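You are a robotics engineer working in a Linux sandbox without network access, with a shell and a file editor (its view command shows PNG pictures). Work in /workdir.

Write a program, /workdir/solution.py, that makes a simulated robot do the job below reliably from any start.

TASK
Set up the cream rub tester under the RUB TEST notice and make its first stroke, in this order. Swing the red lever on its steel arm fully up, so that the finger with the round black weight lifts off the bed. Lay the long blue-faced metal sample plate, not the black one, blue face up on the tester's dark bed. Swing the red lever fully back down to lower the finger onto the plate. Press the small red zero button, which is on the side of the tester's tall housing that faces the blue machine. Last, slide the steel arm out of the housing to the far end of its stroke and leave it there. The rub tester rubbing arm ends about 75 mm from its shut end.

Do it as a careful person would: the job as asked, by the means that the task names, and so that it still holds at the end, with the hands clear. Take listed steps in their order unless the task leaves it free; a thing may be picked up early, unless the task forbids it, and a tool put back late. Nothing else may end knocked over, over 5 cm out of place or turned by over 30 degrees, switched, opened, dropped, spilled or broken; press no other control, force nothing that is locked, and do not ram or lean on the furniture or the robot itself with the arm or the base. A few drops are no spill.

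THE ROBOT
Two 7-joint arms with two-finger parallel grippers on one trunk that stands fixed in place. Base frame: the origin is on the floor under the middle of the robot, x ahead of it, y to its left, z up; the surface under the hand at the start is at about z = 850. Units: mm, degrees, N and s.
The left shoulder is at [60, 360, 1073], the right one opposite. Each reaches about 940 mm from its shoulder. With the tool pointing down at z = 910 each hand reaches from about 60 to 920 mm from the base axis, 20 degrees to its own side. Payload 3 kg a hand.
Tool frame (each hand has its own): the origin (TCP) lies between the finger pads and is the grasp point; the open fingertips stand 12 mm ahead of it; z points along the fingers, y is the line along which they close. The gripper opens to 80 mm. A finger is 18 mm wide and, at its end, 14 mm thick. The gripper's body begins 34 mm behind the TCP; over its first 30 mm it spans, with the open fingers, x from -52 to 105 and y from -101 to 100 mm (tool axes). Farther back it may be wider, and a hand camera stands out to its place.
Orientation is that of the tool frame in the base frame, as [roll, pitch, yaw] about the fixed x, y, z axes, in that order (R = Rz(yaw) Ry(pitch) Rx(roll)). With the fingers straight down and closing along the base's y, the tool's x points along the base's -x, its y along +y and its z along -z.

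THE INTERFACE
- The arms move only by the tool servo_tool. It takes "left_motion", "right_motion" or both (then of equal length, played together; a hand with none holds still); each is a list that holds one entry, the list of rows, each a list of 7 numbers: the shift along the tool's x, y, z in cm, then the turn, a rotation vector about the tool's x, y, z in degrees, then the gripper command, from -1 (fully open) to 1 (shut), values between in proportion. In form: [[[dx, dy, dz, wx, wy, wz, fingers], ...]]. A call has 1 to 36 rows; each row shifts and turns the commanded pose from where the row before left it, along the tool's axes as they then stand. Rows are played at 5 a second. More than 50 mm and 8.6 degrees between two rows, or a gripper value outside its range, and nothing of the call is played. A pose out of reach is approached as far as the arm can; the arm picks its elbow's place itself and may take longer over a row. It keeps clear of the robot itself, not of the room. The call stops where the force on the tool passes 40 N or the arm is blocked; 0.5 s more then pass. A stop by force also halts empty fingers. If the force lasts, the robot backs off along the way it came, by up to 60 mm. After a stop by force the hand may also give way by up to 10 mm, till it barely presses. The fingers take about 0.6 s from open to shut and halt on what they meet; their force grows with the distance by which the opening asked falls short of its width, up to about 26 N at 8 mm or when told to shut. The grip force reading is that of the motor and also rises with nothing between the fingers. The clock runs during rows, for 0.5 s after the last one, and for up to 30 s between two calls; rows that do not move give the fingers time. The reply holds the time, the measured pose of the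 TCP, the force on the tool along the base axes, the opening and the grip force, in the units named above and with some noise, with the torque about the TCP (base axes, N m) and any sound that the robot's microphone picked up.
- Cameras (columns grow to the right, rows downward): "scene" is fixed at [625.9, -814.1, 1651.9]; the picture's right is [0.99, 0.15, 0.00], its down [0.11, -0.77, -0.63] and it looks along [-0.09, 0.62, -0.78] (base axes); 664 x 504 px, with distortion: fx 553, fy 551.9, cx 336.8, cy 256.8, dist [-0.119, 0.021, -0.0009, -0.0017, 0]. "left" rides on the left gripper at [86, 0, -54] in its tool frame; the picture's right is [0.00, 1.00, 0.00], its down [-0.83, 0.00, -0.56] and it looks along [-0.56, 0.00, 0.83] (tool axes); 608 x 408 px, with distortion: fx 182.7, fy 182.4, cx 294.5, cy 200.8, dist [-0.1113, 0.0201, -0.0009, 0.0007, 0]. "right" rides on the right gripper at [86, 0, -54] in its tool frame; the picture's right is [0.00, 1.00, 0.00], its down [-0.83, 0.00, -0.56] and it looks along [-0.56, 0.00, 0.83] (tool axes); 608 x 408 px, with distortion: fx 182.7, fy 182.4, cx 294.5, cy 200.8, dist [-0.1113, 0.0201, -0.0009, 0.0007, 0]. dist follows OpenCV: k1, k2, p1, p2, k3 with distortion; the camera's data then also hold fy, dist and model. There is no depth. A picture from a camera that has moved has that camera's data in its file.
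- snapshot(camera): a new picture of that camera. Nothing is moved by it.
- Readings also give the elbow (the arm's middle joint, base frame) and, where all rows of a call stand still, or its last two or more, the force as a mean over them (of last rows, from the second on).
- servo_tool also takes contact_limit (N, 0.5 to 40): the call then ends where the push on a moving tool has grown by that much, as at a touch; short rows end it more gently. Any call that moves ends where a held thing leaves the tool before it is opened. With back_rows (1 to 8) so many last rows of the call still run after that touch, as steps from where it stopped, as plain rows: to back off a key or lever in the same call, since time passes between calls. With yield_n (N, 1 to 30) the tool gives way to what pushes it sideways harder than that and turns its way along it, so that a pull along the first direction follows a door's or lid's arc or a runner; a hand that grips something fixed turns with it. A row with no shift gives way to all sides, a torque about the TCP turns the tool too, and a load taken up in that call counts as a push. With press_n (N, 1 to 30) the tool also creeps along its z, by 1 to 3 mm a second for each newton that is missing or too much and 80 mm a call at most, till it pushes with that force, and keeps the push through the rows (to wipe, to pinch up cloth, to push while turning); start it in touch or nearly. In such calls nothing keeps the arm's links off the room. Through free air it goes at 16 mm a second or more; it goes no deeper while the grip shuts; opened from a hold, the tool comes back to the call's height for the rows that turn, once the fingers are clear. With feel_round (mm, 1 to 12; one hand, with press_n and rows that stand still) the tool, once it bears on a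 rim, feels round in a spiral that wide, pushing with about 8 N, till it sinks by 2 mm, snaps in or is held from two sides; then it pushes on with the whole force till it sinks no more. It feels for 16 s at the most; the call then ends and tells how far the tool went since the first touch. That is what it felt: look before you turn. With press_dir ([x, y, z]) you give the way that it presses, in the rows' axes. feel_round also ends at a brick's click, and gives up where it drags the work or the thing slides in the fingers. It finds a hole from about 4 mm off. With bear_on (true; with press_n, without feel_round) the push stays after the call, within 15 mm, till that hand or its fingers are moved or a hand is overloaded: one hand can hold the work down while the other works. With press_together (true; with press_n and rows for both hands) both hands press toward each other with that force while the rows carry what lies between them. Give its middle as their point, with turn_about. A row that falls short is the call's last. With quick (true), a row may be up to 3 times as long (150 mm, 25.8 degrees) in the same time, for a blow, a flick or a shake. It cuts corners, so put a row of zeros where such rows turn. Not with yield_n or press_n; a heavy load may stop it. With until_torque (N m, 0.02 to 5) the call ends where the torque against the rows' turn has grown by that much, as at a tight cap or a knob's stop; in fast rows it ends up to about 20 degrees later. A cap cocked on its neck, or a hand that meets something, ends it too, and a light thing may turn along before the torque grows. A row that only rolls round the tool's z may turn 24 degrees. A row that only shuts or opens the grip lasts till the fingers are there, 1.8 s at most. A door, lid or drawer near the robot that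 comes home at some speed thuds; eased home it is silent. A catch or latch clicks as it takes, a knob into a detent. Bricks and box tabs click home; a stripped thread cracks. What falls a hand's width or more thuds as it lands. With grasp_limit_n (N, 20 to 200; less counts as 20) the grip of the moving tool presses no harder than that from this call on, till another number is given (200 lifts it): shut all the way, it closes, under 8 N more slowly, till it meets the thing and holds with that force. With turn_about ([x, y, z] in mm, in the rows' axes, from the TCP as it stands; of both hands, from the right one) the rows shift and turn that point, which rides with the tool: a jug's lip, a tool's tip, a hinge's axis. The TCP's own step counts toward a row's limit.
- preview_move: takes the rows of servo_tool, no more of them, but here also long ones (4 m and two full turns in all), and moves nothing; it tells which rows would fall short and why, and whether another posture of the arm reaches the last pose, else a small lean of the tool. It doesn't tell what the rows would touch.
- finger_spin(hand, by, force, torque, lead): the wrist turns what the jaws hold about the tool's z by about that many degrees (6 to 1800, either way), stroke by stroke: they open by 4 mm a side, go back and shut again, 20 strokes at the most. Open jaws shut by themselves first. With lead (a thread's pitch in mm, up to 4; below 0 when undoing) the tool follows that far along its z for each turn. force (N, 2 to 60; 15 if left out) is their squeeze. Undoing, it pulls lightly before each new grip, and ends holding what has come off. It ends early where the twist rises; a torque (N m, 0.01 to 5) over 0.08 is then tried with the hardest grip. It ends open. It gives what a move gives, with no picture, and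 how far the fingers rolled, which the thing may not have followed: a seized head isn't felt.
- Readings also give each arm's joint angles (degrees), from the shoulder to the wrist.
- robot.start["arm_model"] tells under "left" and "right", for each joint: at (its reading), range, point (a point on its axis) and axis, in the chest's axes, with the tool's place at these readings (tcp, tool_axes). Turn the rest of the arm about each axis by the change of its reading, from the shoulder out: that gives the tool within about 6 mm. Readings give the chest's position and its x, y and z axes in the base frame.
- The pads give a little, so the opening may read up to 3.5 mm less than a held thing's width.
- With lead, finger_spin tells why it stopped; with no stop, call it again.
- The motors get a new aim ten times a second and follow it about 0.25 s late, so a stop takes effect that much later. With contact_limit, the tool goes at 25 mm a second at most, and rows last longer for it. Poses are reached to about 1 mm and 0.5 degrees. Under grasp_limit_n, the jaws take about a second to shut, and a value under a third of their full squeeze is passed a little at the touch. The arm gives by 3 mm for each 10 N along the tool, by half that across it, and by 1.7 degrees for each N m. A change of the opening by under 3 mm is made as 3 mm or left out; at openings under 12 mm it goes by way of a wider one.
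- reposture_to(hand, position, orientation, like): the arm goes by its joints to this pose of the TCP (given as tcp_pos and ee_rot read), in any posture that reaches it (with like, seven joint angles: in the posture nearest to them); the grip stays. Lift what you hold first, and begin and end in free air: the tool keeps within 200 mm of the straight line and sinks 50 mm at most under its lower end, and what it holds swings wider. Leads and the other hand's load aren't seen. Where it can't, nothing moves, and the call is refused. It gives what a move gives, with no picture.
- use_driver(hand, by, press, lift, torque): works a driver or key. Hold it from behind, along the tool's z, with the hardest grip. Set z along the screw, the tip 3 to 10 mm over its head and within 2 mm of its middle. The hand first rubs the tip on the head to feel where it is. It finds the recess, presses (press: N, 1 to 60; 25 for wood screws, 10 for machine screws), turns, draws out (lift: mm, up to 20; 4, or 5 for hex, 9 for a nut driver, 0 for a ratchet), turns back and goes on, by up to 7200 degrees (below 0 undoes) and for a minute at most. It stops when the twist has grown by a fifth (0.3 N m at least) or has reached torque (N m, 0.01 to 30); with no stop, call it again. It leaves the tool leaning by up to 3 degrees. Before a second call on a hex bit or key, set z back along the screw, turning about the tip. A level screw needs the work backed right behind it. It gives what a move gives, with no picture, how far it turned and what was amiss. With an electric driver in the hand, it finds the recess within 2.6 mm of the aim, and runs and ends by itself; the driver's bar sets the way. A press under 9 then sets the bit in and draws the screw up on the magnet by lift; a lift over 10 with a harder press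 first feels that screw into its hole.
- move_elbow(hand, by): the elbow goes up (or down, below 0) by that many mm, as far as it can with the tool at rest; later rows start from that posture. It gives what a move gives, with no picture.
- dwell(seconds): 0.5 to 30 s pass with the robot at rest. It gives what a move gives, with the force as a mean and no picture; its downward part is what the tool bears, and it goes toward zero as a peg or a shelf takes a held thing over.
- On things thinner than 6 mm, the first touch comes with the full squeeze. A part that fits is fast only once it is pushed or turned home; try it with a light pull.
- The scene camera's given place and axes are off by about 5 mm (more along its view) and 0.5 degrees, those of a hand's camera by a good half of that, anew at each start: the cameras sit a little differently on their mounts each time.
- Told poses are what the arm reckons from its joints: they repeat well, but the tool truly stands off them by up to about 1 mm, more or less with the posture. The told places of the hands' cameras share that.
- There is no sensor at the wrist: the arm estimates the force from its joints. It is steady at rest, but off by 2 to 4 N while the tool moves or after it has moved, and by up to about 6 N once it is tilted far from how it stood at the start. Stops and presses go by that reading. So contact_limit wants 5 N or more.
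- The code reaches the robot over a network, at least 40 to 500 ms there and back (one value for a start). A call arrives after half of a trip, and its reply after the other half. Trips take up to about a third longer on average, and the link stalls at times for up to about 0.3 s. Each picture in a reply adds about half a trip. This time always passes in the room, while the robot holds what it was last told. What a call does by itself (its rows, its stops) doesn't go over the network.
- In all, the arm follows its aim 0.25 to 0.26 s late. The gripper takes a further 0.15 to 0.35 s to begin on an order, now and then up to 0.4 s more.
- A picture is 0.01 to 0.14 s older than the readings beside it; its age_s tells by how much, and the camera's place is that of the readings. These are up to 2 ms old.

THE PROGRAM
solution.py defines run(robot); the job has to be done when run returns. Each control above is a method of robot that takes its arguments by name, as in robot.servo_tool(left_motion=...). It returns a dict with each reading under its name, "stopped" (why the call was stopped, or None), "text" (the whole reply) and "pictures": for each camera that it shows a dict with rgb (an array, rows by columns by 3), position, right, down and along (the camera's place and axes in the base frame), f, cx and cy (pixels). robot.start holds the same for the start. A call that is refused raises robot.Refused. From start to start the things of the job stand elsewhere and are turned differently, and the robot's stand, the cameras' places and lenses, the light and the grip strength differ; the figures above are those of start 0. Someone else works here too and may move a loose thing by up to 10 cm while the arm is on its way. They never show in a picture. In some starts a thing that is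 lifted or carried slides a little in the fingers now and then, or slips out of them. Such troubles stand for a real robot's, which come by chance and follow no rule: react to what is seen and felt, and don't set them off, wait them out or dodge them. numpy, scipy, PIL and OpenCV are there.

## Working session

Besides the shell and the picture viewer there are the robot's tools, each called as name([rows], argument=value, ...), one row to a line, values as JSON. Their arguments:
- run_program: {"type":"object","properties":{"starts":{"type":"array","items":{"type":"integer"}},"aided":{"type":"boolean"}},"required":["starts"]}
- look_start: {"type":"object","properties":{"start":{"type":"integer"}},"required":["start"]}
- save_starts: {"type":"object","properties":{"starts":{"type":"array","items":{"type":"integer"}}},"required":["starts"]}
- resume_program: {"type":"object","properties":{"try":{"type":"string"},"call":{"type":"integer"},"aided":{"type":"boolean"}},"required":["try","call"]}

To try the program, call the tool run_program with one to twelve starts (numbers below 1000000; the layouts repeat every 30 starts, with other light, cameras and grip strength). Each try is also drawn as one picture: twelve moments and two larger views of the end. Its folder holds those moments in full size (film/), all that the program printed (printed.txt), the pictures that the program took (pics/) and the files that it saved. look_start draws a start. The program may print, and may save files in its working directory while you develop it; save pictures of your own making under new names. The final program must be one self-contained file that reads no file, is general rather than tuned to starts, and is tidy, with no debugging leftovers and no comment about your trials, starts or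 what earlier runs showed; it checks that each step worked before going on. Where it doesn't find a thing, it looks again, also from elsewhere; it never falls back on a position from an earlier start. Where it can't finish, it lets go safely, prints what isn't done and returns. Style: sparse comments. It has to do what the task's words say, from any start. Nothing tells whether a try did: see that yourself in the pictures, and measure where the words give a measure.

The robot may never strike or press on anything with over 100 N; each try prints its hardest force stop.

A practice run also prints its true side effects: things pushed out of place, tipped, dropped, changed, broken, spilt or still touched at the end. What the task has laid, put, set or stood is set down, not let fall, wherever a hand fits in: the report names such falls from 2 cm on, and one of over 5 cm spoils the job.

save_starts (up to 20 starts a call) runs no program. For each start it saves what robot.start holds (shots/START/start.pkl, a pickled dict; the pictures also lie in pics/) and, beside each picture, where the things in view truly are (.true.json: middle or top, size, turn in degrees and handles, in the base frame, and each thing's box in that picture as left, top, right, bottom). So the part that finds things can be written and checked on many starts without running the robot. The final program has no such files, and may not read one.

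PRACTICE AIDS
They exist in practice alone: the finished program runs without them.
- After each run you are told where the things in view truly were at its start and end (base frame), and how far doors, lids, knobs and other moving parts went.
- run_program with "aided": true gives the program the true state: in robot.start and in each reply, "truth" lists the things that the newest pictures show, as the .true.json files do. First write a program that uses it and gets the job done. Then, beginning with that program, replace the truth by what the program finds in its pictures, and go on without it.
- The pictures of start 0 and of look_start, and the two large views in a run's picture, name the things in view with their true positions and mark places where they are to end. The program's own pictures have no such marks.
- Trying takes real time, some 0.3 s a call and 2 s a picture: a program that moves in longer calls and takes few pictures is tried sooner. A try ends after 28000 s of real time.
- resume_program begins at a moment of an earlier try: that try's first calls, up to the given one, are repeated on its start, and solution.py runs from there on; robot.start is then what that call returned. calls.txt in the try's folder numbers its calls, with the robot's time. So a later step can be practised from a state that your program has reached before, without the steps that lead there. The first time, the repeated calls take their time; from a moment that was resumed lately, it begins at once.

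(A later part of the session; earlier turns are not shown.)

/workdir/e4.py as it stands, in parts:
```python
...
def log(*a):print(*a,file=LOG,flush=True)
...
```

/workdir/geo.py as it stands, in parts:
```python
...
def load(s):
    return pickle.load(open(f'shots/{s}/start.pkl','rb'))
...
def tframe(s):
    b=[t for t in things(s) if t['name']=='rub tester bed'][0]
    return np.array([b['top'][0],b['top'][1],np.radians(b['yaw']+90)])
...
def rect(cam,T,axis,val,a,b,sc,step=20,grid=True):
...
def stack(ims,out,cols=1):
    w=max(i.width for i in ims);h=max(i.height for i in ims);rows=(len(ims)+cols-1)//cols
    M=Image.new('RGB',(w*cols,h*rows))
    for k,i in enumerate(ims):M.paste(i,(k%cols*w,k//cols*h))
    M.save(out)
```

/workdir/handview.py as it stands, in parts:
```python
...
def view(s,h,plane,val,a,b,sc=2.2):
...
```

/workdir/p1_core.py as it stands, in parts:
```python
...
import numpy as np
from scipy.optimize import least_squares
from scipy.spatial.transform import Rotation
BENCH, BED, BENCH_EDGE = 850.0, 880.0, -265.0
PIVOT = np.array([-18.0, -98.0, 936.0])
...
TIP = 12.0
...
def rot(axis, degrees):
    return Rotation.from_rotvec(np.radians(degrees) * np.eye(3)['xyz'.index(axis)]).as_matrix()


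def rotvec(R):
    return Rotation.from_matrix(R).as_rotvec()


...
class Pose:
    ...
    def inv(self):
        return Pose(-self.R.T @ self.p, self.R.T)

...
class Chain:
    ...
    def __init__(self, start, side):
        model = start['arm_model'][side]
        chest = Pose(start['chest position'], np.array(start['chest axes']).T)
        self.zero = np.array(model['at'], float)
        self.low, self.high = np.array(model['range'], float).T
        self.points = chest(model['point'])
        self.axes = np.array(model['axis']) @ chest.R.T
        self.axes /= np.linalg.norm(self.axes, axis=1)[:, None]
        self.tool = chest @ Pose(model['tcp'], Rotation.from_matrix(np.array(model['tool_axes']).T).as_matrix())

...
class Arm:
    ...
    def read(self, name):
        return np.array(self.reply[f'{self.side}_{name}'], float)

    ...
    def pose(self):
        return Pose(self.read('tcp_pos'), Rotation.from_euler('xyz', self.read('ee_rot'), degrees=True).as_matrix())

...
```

View /tmp/a.png

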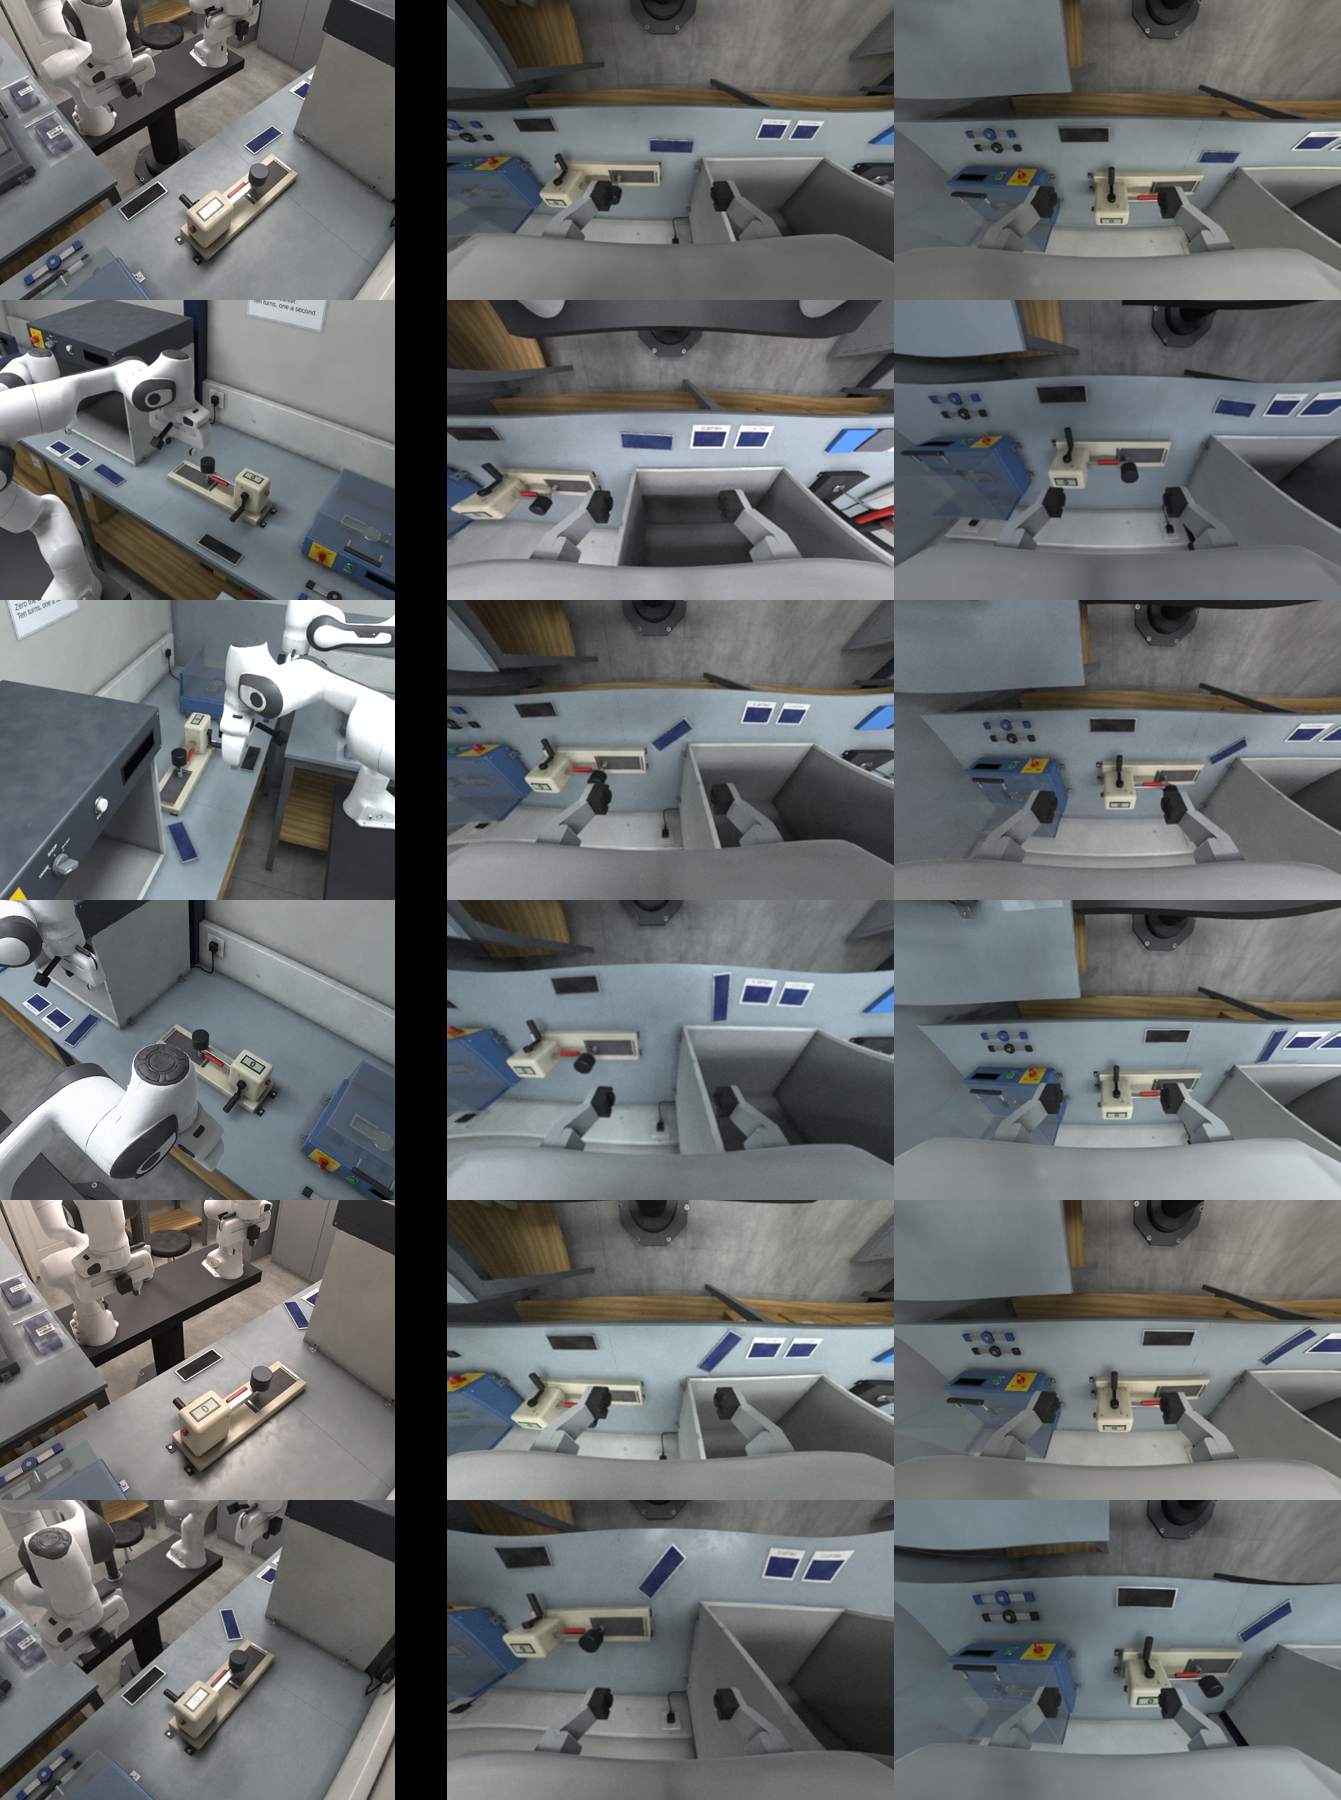

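```bash
cd /workdir && python3 - <<'E'
from geo import *
ims=[];lc=[]
for r,ns in (('008_start20',['v0','v2']),('009_start3',['v0','v1','v2'])):
    for n in ns:
        d=pickle.load(open(f'runs/{r}/{n}.pkl','rb'))
        p,R=d['frame'];T=np.array([p[0],p[1],np.arctan2(R[1,0],R[0,0])])
        if n!='v1':ims.append(rect(d['pic'],T,'z',880,(-120,110),(-70,70),3,20,False))
        if n!='v2':lc.append(rect(d['pic'],T,'z',1015,(-330,-190),(-55,55),3.2,20,False))
stack(ims,'/tmp/a.png',2);stack(lc,'/tmp/b.png',3)
a=Image.open('/tmp/a.png');b=Image.open('/tmp/b.png');M=Image.new('RGB',(max(a.width,b.width),a.height+b.height));M.paste(a,(0,0));M.paste(b,(0,a.height));M.save('/tmp/a.png')
E
```

```text
(no output)
```

View /tmp/a.png

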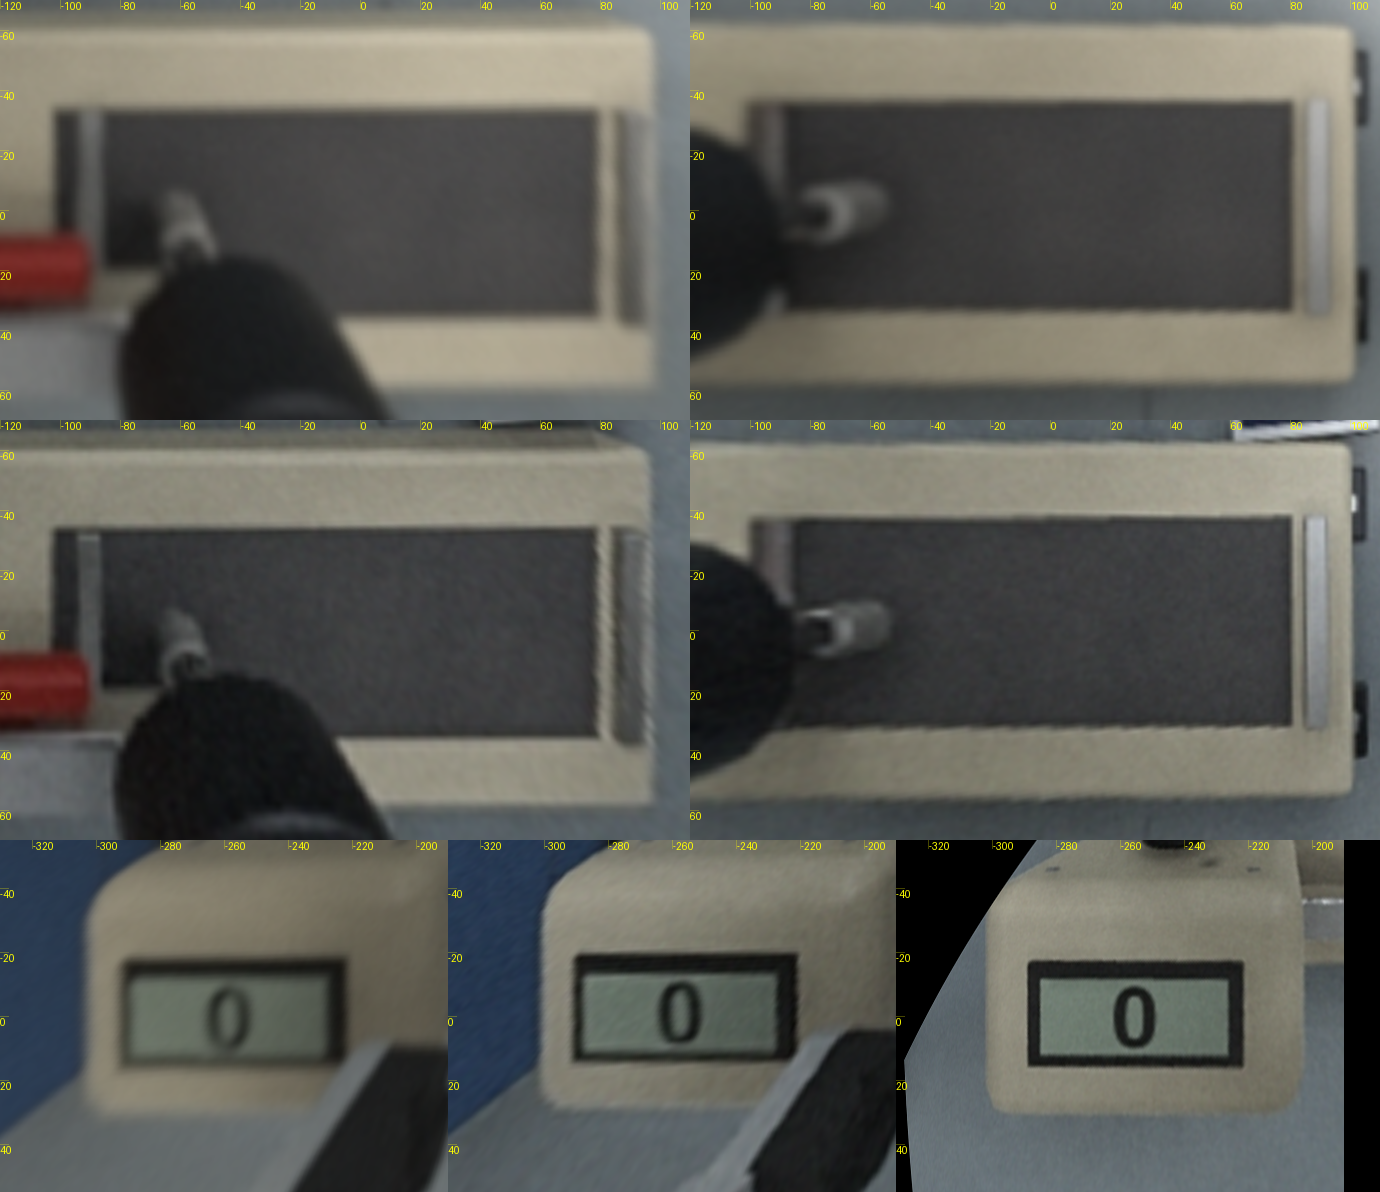

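```bash
cd /workdir && cat > p2_vision.py <<'E'


STILL = Pose(np.zeros(3), np.eye(3))


def small_move(values):
    return Pose(values[:3], Rotation.from_rotvec(np.radians(values[3:6])).as_matrix())


def flat(x, y, yaw, z=0.0):
    return Pose((x, y, z), rot('z', yaw))


def patch(xs, ys, z, step=12.0):
    axes = [np.linspace(a, b, int((b - a) / step) + 1) for a, b in (xs, ys)]
    return np.array(np.meshgrid(*axes, [z])).reshape(3, -1).T


def ramp(values, low, high):
    return np.clip((values - low) / (high - low), 0, 1)


class View:
    """A picture, its colour maps and its camera; mount corrects the camera's told place."""

    def __init__(self, picture, mount=STILL):
        axes = np.array([picture[name] for name in ('right', 'down', 'along')], float).T
        self.told = Pose(picture['position'], Rotation.from_matrix(axes).as_matrix())
        self.pose = self.told @ mount
        self.lens = np.array([[picture['f'], 0, picture['cx']], [0, picture.get('fy', picture['f']), picture['cy']], [0, 0, 1]])
        self.dist = np.array(picture.get('dist', np.zeros(5)), float)
        rgb = np.asarray(picture['rgb'], np.float32)
        r, g, b = np.moveaxis(np.log(cv2.GaussianBlur(rgb, (0, 0), 0.8) + 6), 2, 0)
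        red, blue = r - g - np.median(r - g), b - g - np.median(b - g)
        light = rgb.mean(axis=2)
        self.maps = {
            'light': light,
            'warm': rgb[..., :2].mean(axis=2),
            'beige': ramp(-blue, 0.035, 0.08) * ramp(-blue, 0.36, 0.26) * ramp(red, 0.24, 0.16) * ramp(light, 50, 80),
            'dark': ramp(light / np.median(light), 0.85, 0.6) * ramp(np.abs(blue), 0.25, 0.15),
            'red': ramp(red + np.minimum(blue, 0), 0.25, 0.55),
            'blue': ramp(blue, 0.14, 0.32) * ramp(blue + 1.2 * red, -0.05, 0.05),
        }

    def pixels(self, points):
        x, y, z = np.moveaxis(self.pose.inv()(points), -1, 0)
        ahead = z > 0.35 * np.hypot(x, y)
        x, y = x / np.where(ahead, z, 1e9), y / np.where(ahead, z, 1e9)
        k1, k2, p1, p2, k3 = self.dist
        r = x * x + y * y
        radial = 1 + r * (k1 + r * (k2 + r * k3))
        u = x * radial + 2 * p1 * x * y + p2 * (r + 2 * x * x)
        v = y * radial + 2 * p2 * x * y + p1 * (r + 2 * y * y)
        return np.where(ahead[..., None], np.stack([u, v], -1) * self.lens.diagonal()[:2] + self.lens[:2, 2], -99)

    def sample(self, name, points, outside=0.0):
        u, v = np.moveaxis(self.pixels(points), -1, 0)
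        return map_coordinates(self.maps[name], [v, u], order=1, cval=outside)


def hidden(eye, points, boxes):
    """Which points the boxes hide from the eye."""
    way = eye - points[:, None]
    way = np.where(np.abs(way) < 1e-6, 1e-6, way)
    a, b = (boxes[:, 0] - points[:, None]) / way, (boxes[:, 1] - points[:, None]) / way
    enter, leave = np.minimum(a, b).max(axis=2), np.maximum(a, b).min(axis=2)
    return np.any((enter < leave) & (leave > 0) & (enter < 1), axis=1)


TESTER_COLOURS = [
    ('beige', 1.0, np.vstack([patch((-52, -40), (-180, 90), BED, 10), patch((40, 52), (-180, 90), BED, 10)])),
    ('beige', -0.6, patch((-28, 28), (-20, 72), BED)),
    ('dark', 0.4, patch((-28, 28), (-20, 72), BED)),
    ('beige', 0.7, np.vstack([patch((-32, -22), (-298, -212), 1010, 10), patch((20, 30), (-298, -212), 1010, 10)])),
    ('beige', -1.0, np.vstack([patch((-110, -85), (-180, 120), BENCH, 24), patch((-60, 60), (120, 150), BENCH, 24)])),
    ('red', 0.8, patch((-21, -15), (-158, -98), 938, 6)),
    ('dark', 0.4, patch((-14, 14), (-74, -46), 984, 9)),
    ('dark', 0.3, patch((-118, -70), (-259, -251), 908, 8)),
]


def match_tester(views, centre, reach, step, yaws):
    """The tester's frame that best fits the colours in the views, and its score."""
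    margin, count = int(330 / step), int(2 * reach / step) + 1
    ticks = (np.arange(count + 2 * margin) - margin) * step - reach
    x, y = np.meshgrid(centre[0] + ticks, centre[1] + ticks, indexing='ij')
    layers = []
    for colour, weight, points in TESTER_COLOURS:
        plane = np.dstack([x, y, np.full_like(x, points[0, 2])])
        layer = sum(view.sample(colour, plane) for view in views) * weight / len(points) / len(views)
        layers.append(cv2.GaussianBlur(layer.astype(np.float32), (0, 0), 0.7))
    best = -np.inf, None
    for yaw in yaws:
        score = np.zeros((count, count), np.float32)
        for layer, (_, _, points) in zip(layers, TESTER_COLOURS):
            for i, j, _ in np.round(flat(0, 0, yaw)(points) / step).astype(int) + margin:
                score += layer[i:i + count, j:j + count]
        i, j = np.unravel_index(score.argmax(), score.shape)
        if score[i, j] > best[0]:
            best = float(score[i, j]), flat(x[i + margin, 0], y[0, j + margin], yaw)
    return best
E
sed -i 's/^from scipy.optimize import least_squares/from scipy.ndimage import gaussian_filter1d, map_coordinates\nfrom scipy.optimize import least_squares/' p1_core.py
cat > tv.py <<'E'
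import geo,time,pickle,sys
exec(open('p1_core.py').read());exec(open('p2_vision.py').read())
np.set_printoptions(suppress=True,precision=2,linewidth=200)
def truef(s):
    T=geo.tframe(s);return flat(T[0],T[1],np.degrees(T[2]))
E
cat > t1.py <<'E'
from tv import *
from multiprocessing import Pool
def one(s):
    st=geo.load(s);F=truef(s);vs=[View(p) for p in st['pictures'].values()]
    t=time.time();sc,f=match_tester(vs,(500,0),900,7,np.arange(-180,180,4.));t=time.time()-t
    sc2,f2=match_tester(vs,f.p,16,2,f.yaw+np.arange(-4,4.1,1))
    far=match_tester(vs,(500,0),900,7,F.yaw+np.arange(40,320,8.))[0]
    e=F.inv()@f2
    return f'{s} {sc:.2f} {sc2:.2f} other {far:.2f} err {e.p[:2]} {e.yaw:.1f} t {t:.1f}'
with Pool(4) as p:print('\n'.join(p.map(one,range(30))))
E
nproc; python3 t1.py
```

```text
2
0 2.75 3.02 other 0.92 err [-2.  5.] 0.0 t 1.5
1 1.99 2.14 other 0.94 err [-5. -1.] 0.0 t 1.6
2 2.03 2.24 other 0.98 err [-2.12  0.71] -1.0 t 1.8
3 2.37 2.71 other 0.97 err [-2.12  0.71] -0.0 t 1.6
4 2.10 2.32 other 1.00 err [-3.  1.] 0.0 t 1.8
5 2.46 2.64 other 1.10 err [-6.  0.] 0.0 t 1.6
6 2.32 2.65 other 0.94 err [-2. -6.] 0.0 t 1.8
7 2.10 2.27 other 0.86 err [-2. -6.] 0.0 t 1.6
8 2.70 3.05 other 1.11 err [-4.  3.] 0.0 t 1.5
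9 2.66 2.89 other 1.12 err [-6. -1.] 0.0 t 1.5
10 2.33 2.52 other 0.94 err [-3.  2.] 0.0 t 1.5
11 2.59 2.80 other 1.03 err [-2.  3.] 0.0 t 1.4
12 2.64 2.86 other 1.08 err [-8. -3.] 0.0 t 1.5
13 2.72 2.94 other 0.94 err [-3.  2.] 0.0 t 1.5
14 2.79 2.99 other 1.08 err [-6.  1.] 0.0 t 1.5
15 1.64 1.82 other 0.89 err [-9. -1.] 0.0 t 1.5
16 1.88 2.05 other 0.87 err [-5. -5.] 0.0 t 1.5
17 2.00 2.19 other 1.03 err [-9. -6.] 0.0 t 1.7
18 2.71 2.98 other 1.16 err [ 2. -1.] 0.0 t 1.6
19 2.62 2.96 other 1.06 err [ 3. -1.] 0.0 t 1.7
20 1.87 2.04 other 0.96 err [-1.41  2.83] 1.0 t 1.6
21 2.06 2.30 other 1.08 err [ 1. -2.] 0.0 t 1.7
22 2.17 2.44 other 1.01 err [-1. -1.] 0.0 t 1.6
23 2.31 2.60 other 1.07 err [ 3. -4.] 0.0 t 1.7
24 2.47 2.70 other 1.04 err [-4. -7.] -2.0 t 1.2
25 2.60 2.83 other 1.06 err [-2. -1.] 0.0 t 1.1
26 2.44 2.60 other 0.91 err [-5.  1.] 0.0 t 1.1
27 2.56 2.68 other 1.15 err [-6.  3.] 0.0 t 1.1
28 2.50 2.82 other 1.01 err [ 1. -1.] 0.0 t 1.4
29 2.57 2.72 other 1.22 err [-1. -1.] 1.0 t 1.2
```

```bash
cd /workdir && cat >> p2_vision.py <<'E'


def outline(xs, ys, z, rise, step):
    """Points on a rectangle's sides, their outward normals and the sign of the step in light going out."""
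    sides = [(patch((x, x), (ys[0] + 4, ys[1] - 4), z, step), (n, 0, 0)) for x, n in zip(xs, (-1, 1))]
    sides += [(patch((xs[0] + 4, xs[1] - 4), (y, y), z, step / 2), (0, n, 0)) for y, n in zip(ys, (-1, 1))]
    return np.vstack([np.c_[points, np.tile((*normal, rise), (len(points), 1))] for points, normal in sides])


TESTER_EDGES = np.vstack([outline((-35, 35), (-100, 80), BED, 1, 7), outline((-12, 12), (-284, -226), 1013, -1, 5)])
TESTER_SHADES = np.array([
    [(-40, -310, 881), (40, -200, 1005)],
    [(-26, -200, 924), (12, -46, 946)],
    [(-26, -165, 930), (-10, -93, 990)],
    [(-28, -88, 944), (28, -32, 1008)],
    [(-8, -68, 881), (8, -52, 944)],
], float)


def finger_boxes(gap):
    boxes = np.array([[(-11, -1, -12), (11, 16, TIP + 1)], [(-12, 2, -36), (12, 30, -12)]]) + (0, gap / 2, 0)
    return np.vstack([boxes, np.sort(boxes * (1, -1, 1), axis=1), [[(-24, -103, -105), (24, 103, -33)]]])


def find_edges(view, pose, edges, reach, shades):
    """Where the picture shows the edges: their rows, sight lines in the camera's frame and mm per pixel."""
    points, normals = pose(edges[:, :3]), edges[:, 3:6] @ pose.R.T
    scale = 1 / np.maximum(np.linalg.norm(view.pixels(points + normals) - view.pixels(points), axis=1), 1e-3)
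    steps = np.arange(-reach - 3, reach + 3.01, 0.2)
    lines = points[:, None] + (scale[:, None] * steps)[..., None] * normals[:, None]
    profile = np.nan_to_num(view.sample('warm', lines, np.nan), nan=1e6)
    slope = 5 * edges[:, 6:] * gaussian_filter1d(profile, 4, axis=1, order=1)[:, 15:-15]
    peak = np.argmax(slope * (1 - 0.4 * (steps[15:-15] / reach) ** 2), axis=1)
    rows = np.arange(len(edges))
    good = (slope[rows, peak] > 5) & (profile.max(axis=1) < 256) & (peak > 0) & (peak < slope.shape[1] - 1) & (scale < 4)
    visible = np.ones(len(edges), bool)
    for frame, boxes in shades + view.shades:
        visible &= ~hidden(frame.inv()(view.pose.p), frame.inv()(points), boxes)
    good &= visible
    return edges[good], view.pose.inv()(lines[rows, peak + 15][good]), scale[good], visible.sum()


def fit_edges(views, edges, pose, freedom, reaches, shades, calibrate=False):
    """Moves a thing, within its freedom (mm, degrees), till its edges lie on those in the views.

    Returns the pose, the cameras' mount and the share of the visible edge that was matched."""
    loose = 1.0 if calibrate else 0.0
    spread = np.r_[freedom, 0.4, loose * np.repeat([3, 0.3] + [0.5, 0.08] * len(views), 3)]
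    free, x = spread > 0, np.zeros(np.count_nonzero(spread))
    cameras = [view.told if calibrate else view.pose for view in views]

    def unpack(x):
        values = np.zeros(len(spread))
        values[free] = x * spread[free]
        mount, *errors = [small_move(v) for v in values[7:].reshape(-1, 6)]
        return pose @ small_move(values), values[6], mount, [c @ mount @ e for c, e in zip(cameras, errors)]

    def misses(x):
        thing, bias, _, places = unpack(x)
        parts = []
        for camera, (rows, sights, scale, _) in zip(places, found):
            camera = thing.inv() @ camera
            way = sights @ camera.R.T
            hit = camera.p + way * ((rows[:, 2] - camera.p[2]) / way[:, 2])[:, None]
            parts.append(np.sum((hit - rows[:, :3]) * rows[:, 3:6], axis=1) / scale - bias * rows[:, 6])
        return np.concatenate(parts)

    for reach in reaches:
        thing, _, mount, places = unpack(x)
        for view, camera in zip(views, places):
            view.pose = camera
        found = [find_edges(view, thing, edges, reach, shades) for view in views]
        soft = reach / 5
        x = least_squares(lambda x: np.r_[np.arctan(misses(x) / soft) * soft / 0.5, x], x, max_nfev=30).x
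    thing, bias, mount, _ = unpack(x)
    return thing, mount, np.sum(np.abs(misses(x)) < 1) / max(sum(f[3] for f in found), 30)
E
python3 - <<'E'
s=open('/workdir/p2_vision.py').read()
s=s.replace("def __init__(self, picture, mount=STILL):","def __init__(self, picture, mount=STILL, shades=()):\n        self.shades = list(shades)")
open('/workdir/p2_vision.py','w').write(s)
E
cat >> tv.py <<'E'
def loadv(path,mount=STILL):
    d=pickle.load(open(path,'rb'))
    if 'tool' in d: tool=Pose(*d['tool']);F=Pose(*d['frame']);gap=d['gap']
    else:
        print(d.keys());raise SystemExit
    v=View(d['pic'],mount,[(tool,finger_boxes(gap))]);v.rgb=d['pic']['rgb'];v.tool=tool;v.truth=d.get('truth');v.gap=gap
    return v,F
def draw(v,pts,col=(255,0,255),sc=2,im=None):
    from PIL import Image,ImageDraw
    if im is None:im=Image.fromarray(v.rgb).resize((v.rgb.shape[1]*sc,v.rgb.shape[0]*sc),Image.BICUBIC)
    d=ImageDraw.Draw(im)
    for u,w in (v.pixels(pts)+.5)*sc-.5:d.ellipse([u-1,w-1,u+1,w+1],fill=col)
    return im
def mstr(m):return f'{m.p} {np.degrees(rotvec(m.R))}'
E
cat > t2.py <<'E'
from tv import *
for r in ('008_start20','009_start3'):
    L=[loadv(f'runs/{r}/v{i}.pkl') for i in range(3)];vs=[l[0] for l in L];F=L[0][1]
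    sc,f=match_tester(vs,F.p+(5,-6,0),24,2,F.yaw+np.arange(-5,5.1,1))
    e=F.inv()@f;print(sc,e.p,e.yaw)
    t=time.time()
    f,m,q=fit_edges(vs,TESTER_EDGES,f,(10,10,0,0,0,3),(6,4,2.5),[(f,TESTER_SHADES)],True)
    e=F.inv()@f;print(r,e.p,round(e.yaw,2),mstr(m),q,time.time()-t)
    ims=[]
    for v in vs:
        rows,sights,scale,n=find_edges(v,f,TESTER_EDGES,2.5,[(f,TESTER_SHADES)])
        P=f.inv()(v.pose(sights));res=np.sum((P-rows[:,:3])*rows[:,3:6],1)
        print([(int(z),tuple(map(int,n)),int(k.sum()),round(float(np.median(res[k])),2)) for z in (880,1013) for n in ((-1,0),(1,0),(0,-1),(0,1)) for k in [(rows[:,2]==z)&(rows[:,3:5]==n).all(1)] if k.sum()])
        ims.append(draw(v,v.pose(sights),sc=1))
geo.stack(ims,'/tmp/a.png',3)
E
python3 t2.py
```

```text
2.880490779876709 [ 2.12 -3.54  0.  ] 5.81353709964777e-16
008_start20 [ 0.65 -0.15  0.  ] -0.17 [ 1.45 -0.7   3.24] [-0.04  0.2   0.06] 0.9377431906614786 0.3392655849456787
[(880, (-1, 0), 25, -0.15), (880, (1, 0), 9, -0.2), (880, (0, -1), 8, -0.15), (880, (0, 1), 18, 0.17), (1013, (-1, 0), 11, 0.57), (1013, (1, 0), 9, -0.69), (1013, (0, -1), 7, 0.37), (1013, (0, 1), 7, 0.76)]
[(880, (-1, 0), 25, -0.19), (880, (0, -1), 5, -0.85), (880, (0, 1), 12, -0.88), (1013, (-1, 0), 11, 0.52), (1013, (1, 0), 11, -0.41), (1013, (0, -1), 7, 0.05), (1013, (0, 1), 7, 1.0)]
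[(880, (-1, 0), 25, -0.13), (880, (1, 0), 22, -0.37), (880, (0, -1), 2, 0.22), (880, (0, 1), 18, 0.11), (1013, (-1, 0), 2, 0.16), (1013, (1, 0), 2, -0.63)]
2.8971338272094727 [ 0.71 -3.54  0.  ] -5.81353709964777e-16
009_start3 [-0.33  0.29  0.  ] -0.1 [2.85 0.13 1.59] [ 0.17 -0.01 -0.  ] 0.943089430894309 0.26346921920776367
[(880, (-1, 0), 25, -0.15), (880, (1, 0), 9, -0.2), (880, (0, -1), 8, 0.3), (880, (0, 1), 18, 0.18), (1013, (-1, 0), 11, 0.35), (1013, (1, 0), 11, -0.66), (1013, (0, -1), 7, 0.37), (1013, (0, 1), 7, 1.17)]
[(880, (-1, 0), 25, -0.17), (880, (0, -1), 5, -0.17), (880, (0, 1), 12, -0.3), (1013, (-1, 0), 11, 0.38), (1013, (1, 0), 11, -0.47), (1013, (0, -1), 7, -0.14), (1013, (0, 1), 7, 0.89)]
[(880, (-1, 0), 25, -0.12), (880, (1, 0), 22, -0.15), (880, (0, -1), 1, -0.22), (880, (0, 1), 18, 0.11)]
```

```bash
cd /workdir && python3 - <<'E'
s=open('p2_vision.py').read()
s=s.replace('''def match_tester(views, centre, reach, step, yaws):
    """The tester's frame that best fits the colours in the views, and its score."""
    margin, count = int(330 / step), int(2 * reach / step) + 1
''','''def match(colours, views, centre, reach, step, yaws):
    """The level pose round a centre at which a thing's colours fit the views best, and its score."""
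    size = max(np.linalg.norm(points[:, :2], axis=1).max() for _, _, points in colours)
    margin, count = int(size / step) + 2, int(2 * reach / step) + 1
''')
s=s.replace("for colour, weight, points in TESTER_COLOURS:\n        plane = np.dstack([x, y, np.full_like(x, points[0, 2])])","for colour, weight, points in colours:\n        plane = np.dstack([x, y, np.full_like(x, centre[2] + points[0, 2])])")
s=s.replace("zip(layers, TESTER_COLOURS)","zip(layers, colours)").replace("y[0, j + margin], yaw)","y[0, j + margin], yaw, centre[2])")
s=s.replace("""            'light': light,
            'warm': rgb[..., :2].mean(axis=2),
""","""            'warm': warm,
            'cold': cv2.GaussianBlur(2.5 * (rgb[..., 2] - warm), (0, 0), 0.9),
""").replace("light = rgb.mean(axis=2)","light, warm = rgb.mean(axis=2), rgb[..., :2].mean(axis=2)")
s=s.replace("""    points, normals = pose(edges[:, :3])""","""    colour, edges = edges
    points, normals = pose(edges[:, :3])""").replace("view.sample('warm', lines, np.nan)","view.sample(colour, lines, np.nan)").replace("profile.max(axis=1) < 256","profile.max(axis=1) < 1e3")
s=s.replace("TESTER_EDGES = np.vstack","TESTER_EDGES = 'warm', np.vstack")
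s+='''

PLATE_COLOURS = [
    ('blue', 1.0, patch((-70, 70), (-18, 18), 0, 9)),
    ('blue', -0.7, np.vstack([patch((-76, 76), (y, y), 0, 8) for y in (-31, 31)])),
    ('blue', -0.5, np.vstack([patch((x, x), (-20, 20), 0, 8) for x in (-84, 84)])),
]
PLATE_EDGES = 'cold', outline((-76, 76), (-23.5, 23.5), 0, -1, 6)
LEVER_CORNERS = np.array(np.meshgrid((-5.5, 5.5), (-65, 5), (-4.5, 4.5))).reshape(3, -1).T


def find_plate(view, frame, centre, reach):
    """The pose of the plate's blue face in the tester's frame, or None."""
    score, pose = match(PLATE_COLOURS, [view], frame(centre), reach, 4, np.arange(0, 180, 3))
    if score < 0.6:
        return None
    pose, _, share = fit_edges([view], PLATE_EDGES, pose, (6, 6, 3, 0, 0, 3), (8, 4, 2.5), [(frame, TESTER_SHADES)])
    log('plate', round(score, 2), round(share, 2), (frame.inv() @ pose).p, round((frame.inv() @ pose).yaw, 1))
    return frame.inv() @ pose if share > 0.65 else None


def find_lever(view, frame):
    """The lever's angle and the steel arm's travel, from the red outline; None if it is not in sight."""
    low, fine = np.array([-190.0, 905.0]), 2
    y, z = np.meshgrid(low[0] + np.arange(210 * fine) / fine, low[1] + np.arange(115 * fine) / fine)
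    red = view.sample('red', frame(np.dstack([np.full_like(y, PIVOT[0]), y, z])))
    eye = frame.inv()(view.pose.p)

    def overlap(angle, travel):
        way = Pose(PIVOT + (0, travel, 0), rot('x', -angle))(LEVER_CORNERS) - eye
        hit = eye[1:] + way[:, 1:] * (PIVOT[0] - eye[0]) / way[:, :1]
        hull = cv2.convexHull(np.round((hit - low) * fine * 16).astype(np.int32))
        inside = cv2.fillConvexPoly(np.zeros(red.shape, np.uint8), hull, 1, shift=4) > 0
        return 2 * red[inside].sum() / (inside.sum() + red.sum())

    angle, travel = 25.0, 42.0
    for step, angles, travels in ((4, 7, 11), (1, 5, 4), (0.3, 4, 3)):
        score, angle, travel = max(
            (overlap(a, t), a, t)
            for a in angle + step * np.arange(-angles, angles + 1) for t in travel + step * np.arange(-travels, travels + 1))
    log('lever', round(score, 2), round(angle, 1), round(travel, 1))
    return (angle, travel) if score > 0.7 else None
'''
open('p2_vision.py','w').write(s)
E
sed -i 's/^np.set_printoptions/def log(*a):print(*a)\nnp.set_printoptions/' tv.py
sed -i 's/match_tester(/match(TESTER_COLOURS,/g; s/(500,0)/(500,0,0)/g' t1.py t2.py
cat > t3.py <<'E'
from tv import *
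for r,ns in (('008_start20','v0 up0 up1 up2 dn0'),('009_start3','v0 mid mid2 up1 up2 dn0')):
    L=[loadv(f'runs/{r}/v{i}.pkl') for i in range(3)];vs=[l[0] for l in L];F=L[0][1]
    f,m,q=fit_edges(vs,TESTER_EDGES,F,(10,10,0,0,0,3),(6,4,2.5),[(F,TESTER_SHADES)],True)
    for n in ns.split():
        v,_=loadv(f'runs/{r}/{n}.pkl',m);t=time.time()
        print(n,(F.inv()@v.tool).p,[t.get('now') for t in v.truth if 'lever' in t['name'] or 'rubbing' in t['name']],end=' ');find_lever(v,f)
    for n in ('v0','v1','v2'):
        v,_=loadv(f'runs/{r}/{n}.pkl',m);t=time.time();p=find_plate(v,f,(-100,100,857),400)
        print(n,[(F.inv()(t['centre']),t['yaw']-F.yaw) for t in v.truth if 'plate' in t['name']],time.time()-t)
E
python3 t3.py; wc -l runs/009_start3/calls.txt; ls runs/009_start3/pics | wc -l
```

```text
v0 [ -49.99 -110.66 1075.2 ] [-0.0, 0.0] lever 0.92 5.3 0.0
up0 [ -43.84 -131.38  988.7 ] [39.8, 18.0] lever 0.95 40.0 18.4
up1 [ -50.13 -110.24 1074.7 ] [39.7, 18.0] lever 0.93 40.4 18.0
up2 [ -68.17 -114.98 1049.5 ] [39.7, 18.0] lever 0.93 45.3 17.3
dn0 [ -68.02 -144.25 1048.9 ] [-0.0, 13.1] lever 0.93 6.0 14.7
v0 [(array([-224.86,  192.33,  853.  ]), np.float64(-117.0)), (array([-219.91, -318.91,  853.  ]), np.float64(-90.0))] 0.08428740501403809
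plate 0.87 1.0 [-228.45  196.74  854.74] 63.3
v1 [(array([-224.86,  192.33,  853.  ]), np.float64(-117.0)), (array([-219.91, -318.91,  853.  ]), np.float64(-90.0))] 0.10048675537109375
v2 [(array([-224.86,  192.33,  853.  ]), np.float64(-117.0)), (array([-219.91, -318.91,  853.  ]), np.float64(-90.0))] 0.08830952644348145
v0 [ -50.63 -109.6  1075.6 ] [-0.0, 0.0] lever 0.91 5.3 -0.3
mid [ -50.42 -109.39 1076.1 ] [29.7, 3.2] lever 0.93 31.3 3.0
mid2 [ -18.03 -144.18 1040.6 ] [29.7, 3.2] lever 0.0 59.2 90.9
up1 [ -49.92 -110.45 1075.1 ] [50.0, 5.1] lever 0.94 50.3 5.0
up2 [ -19.37 -128.13 1055.1 ] [50.0, 5.1] lever 0.0 59.2 90.9
dn0 [ -68.73 -144.39 1050.2 ] [-0.0, 3.2] lever 0.93 5.9 6.0
plate 0.95 0.98 [-144.8    79.27  853.32] 5.2
v0 [(array([-144.25,   77.78,  853.  ]), np.float64(-175.0)), (array([-219.91, -297.69,  853.  ]), np.float64(-90.0))] 0.12056827545166016
plate 0.92 1.0 [-145.13   80.56  853.47] 4.8
v1 [(array([-144.25,   77.78,  853.  ]), np.float64(-175.0)), (array([-219.91, -297.69,  853.  ]), np.float64(-90.0))] 0.11594367027282715
plate 0.94 1.0 [-147.17   75.65  849.43] 5.5
v2 [(array([-144.25,   77.78,  853.  ]), np.float64(-175.0)), (array([-219.91, -297.69,  853.  ]), np.float64(-90.0))] 0.12627625465393066
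46 runs/009_start3/calls.txt
24
```

```bash
cd /workdir && cat > t4.py <<'E'
from tv import *
from PIL import Image,ImageDraw
ims=[]
for r,ns in (('008_start20','v0 up1 up2 dn0'),('009_start3','v0 mid up1 v1')):
    L=[loadv(f'runs/{r}/v{i}.pkl') for i in range(3)];vs=[l[0] for l in L];F=L[0][1]
    f,m,q=fit_edges(vs,TESTER_EDGES,F,(10,10,0,0,0,3),(6,4,2.5),[(F,TESTER_SHADES)],True)
    for n in ns.split():
        v,_=loadv(f'runs/{r}/{n}.pkl',m)
        a=[t['now'] for t in v.truth if 'lever' in t['name']][0];sl=[t['now'] for t in v.truth if 'rubbing' in t['name']][0]
        sc=4;y,z=np.meshgrid(-180+np.arange(115*sc)/sc,1005-np.arange(95*sc)/sc)
        uv=v.pixels(f(np.dstack([np.full_like(y,-18),y,z]))).astype(np.float32)
        im=Image.fromarray(cv2.remap(v.rgb,uv[...,0],uv[...,1],cv2.INTER_CUBIC));d=ImageDraw.Draw(im)
        P=Pose(PIVOT+(0,sl,0),rot('x',-a))([(0,5,0),(0,0,0),(0,-50,0),(0,-65,0)])
        Q=[((p[1]+180)*sc,(1005-p[2])*sc) for p in P];d.line(Q,fill=(255,255,0))
        for q in Q:d.ellipse([q[0]-2,q[1]-2,q[0]+2,q[1]+2],fill=(0,255,0))
        d.text((2,2),f'{n} {a} {sl} eye {f.inv()(v.pose.p).round()}');ims.append(im)
geo.stack(ims,'/tmp/a.png',4)
E
python3 t4.py
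```

```text
(no output)
```

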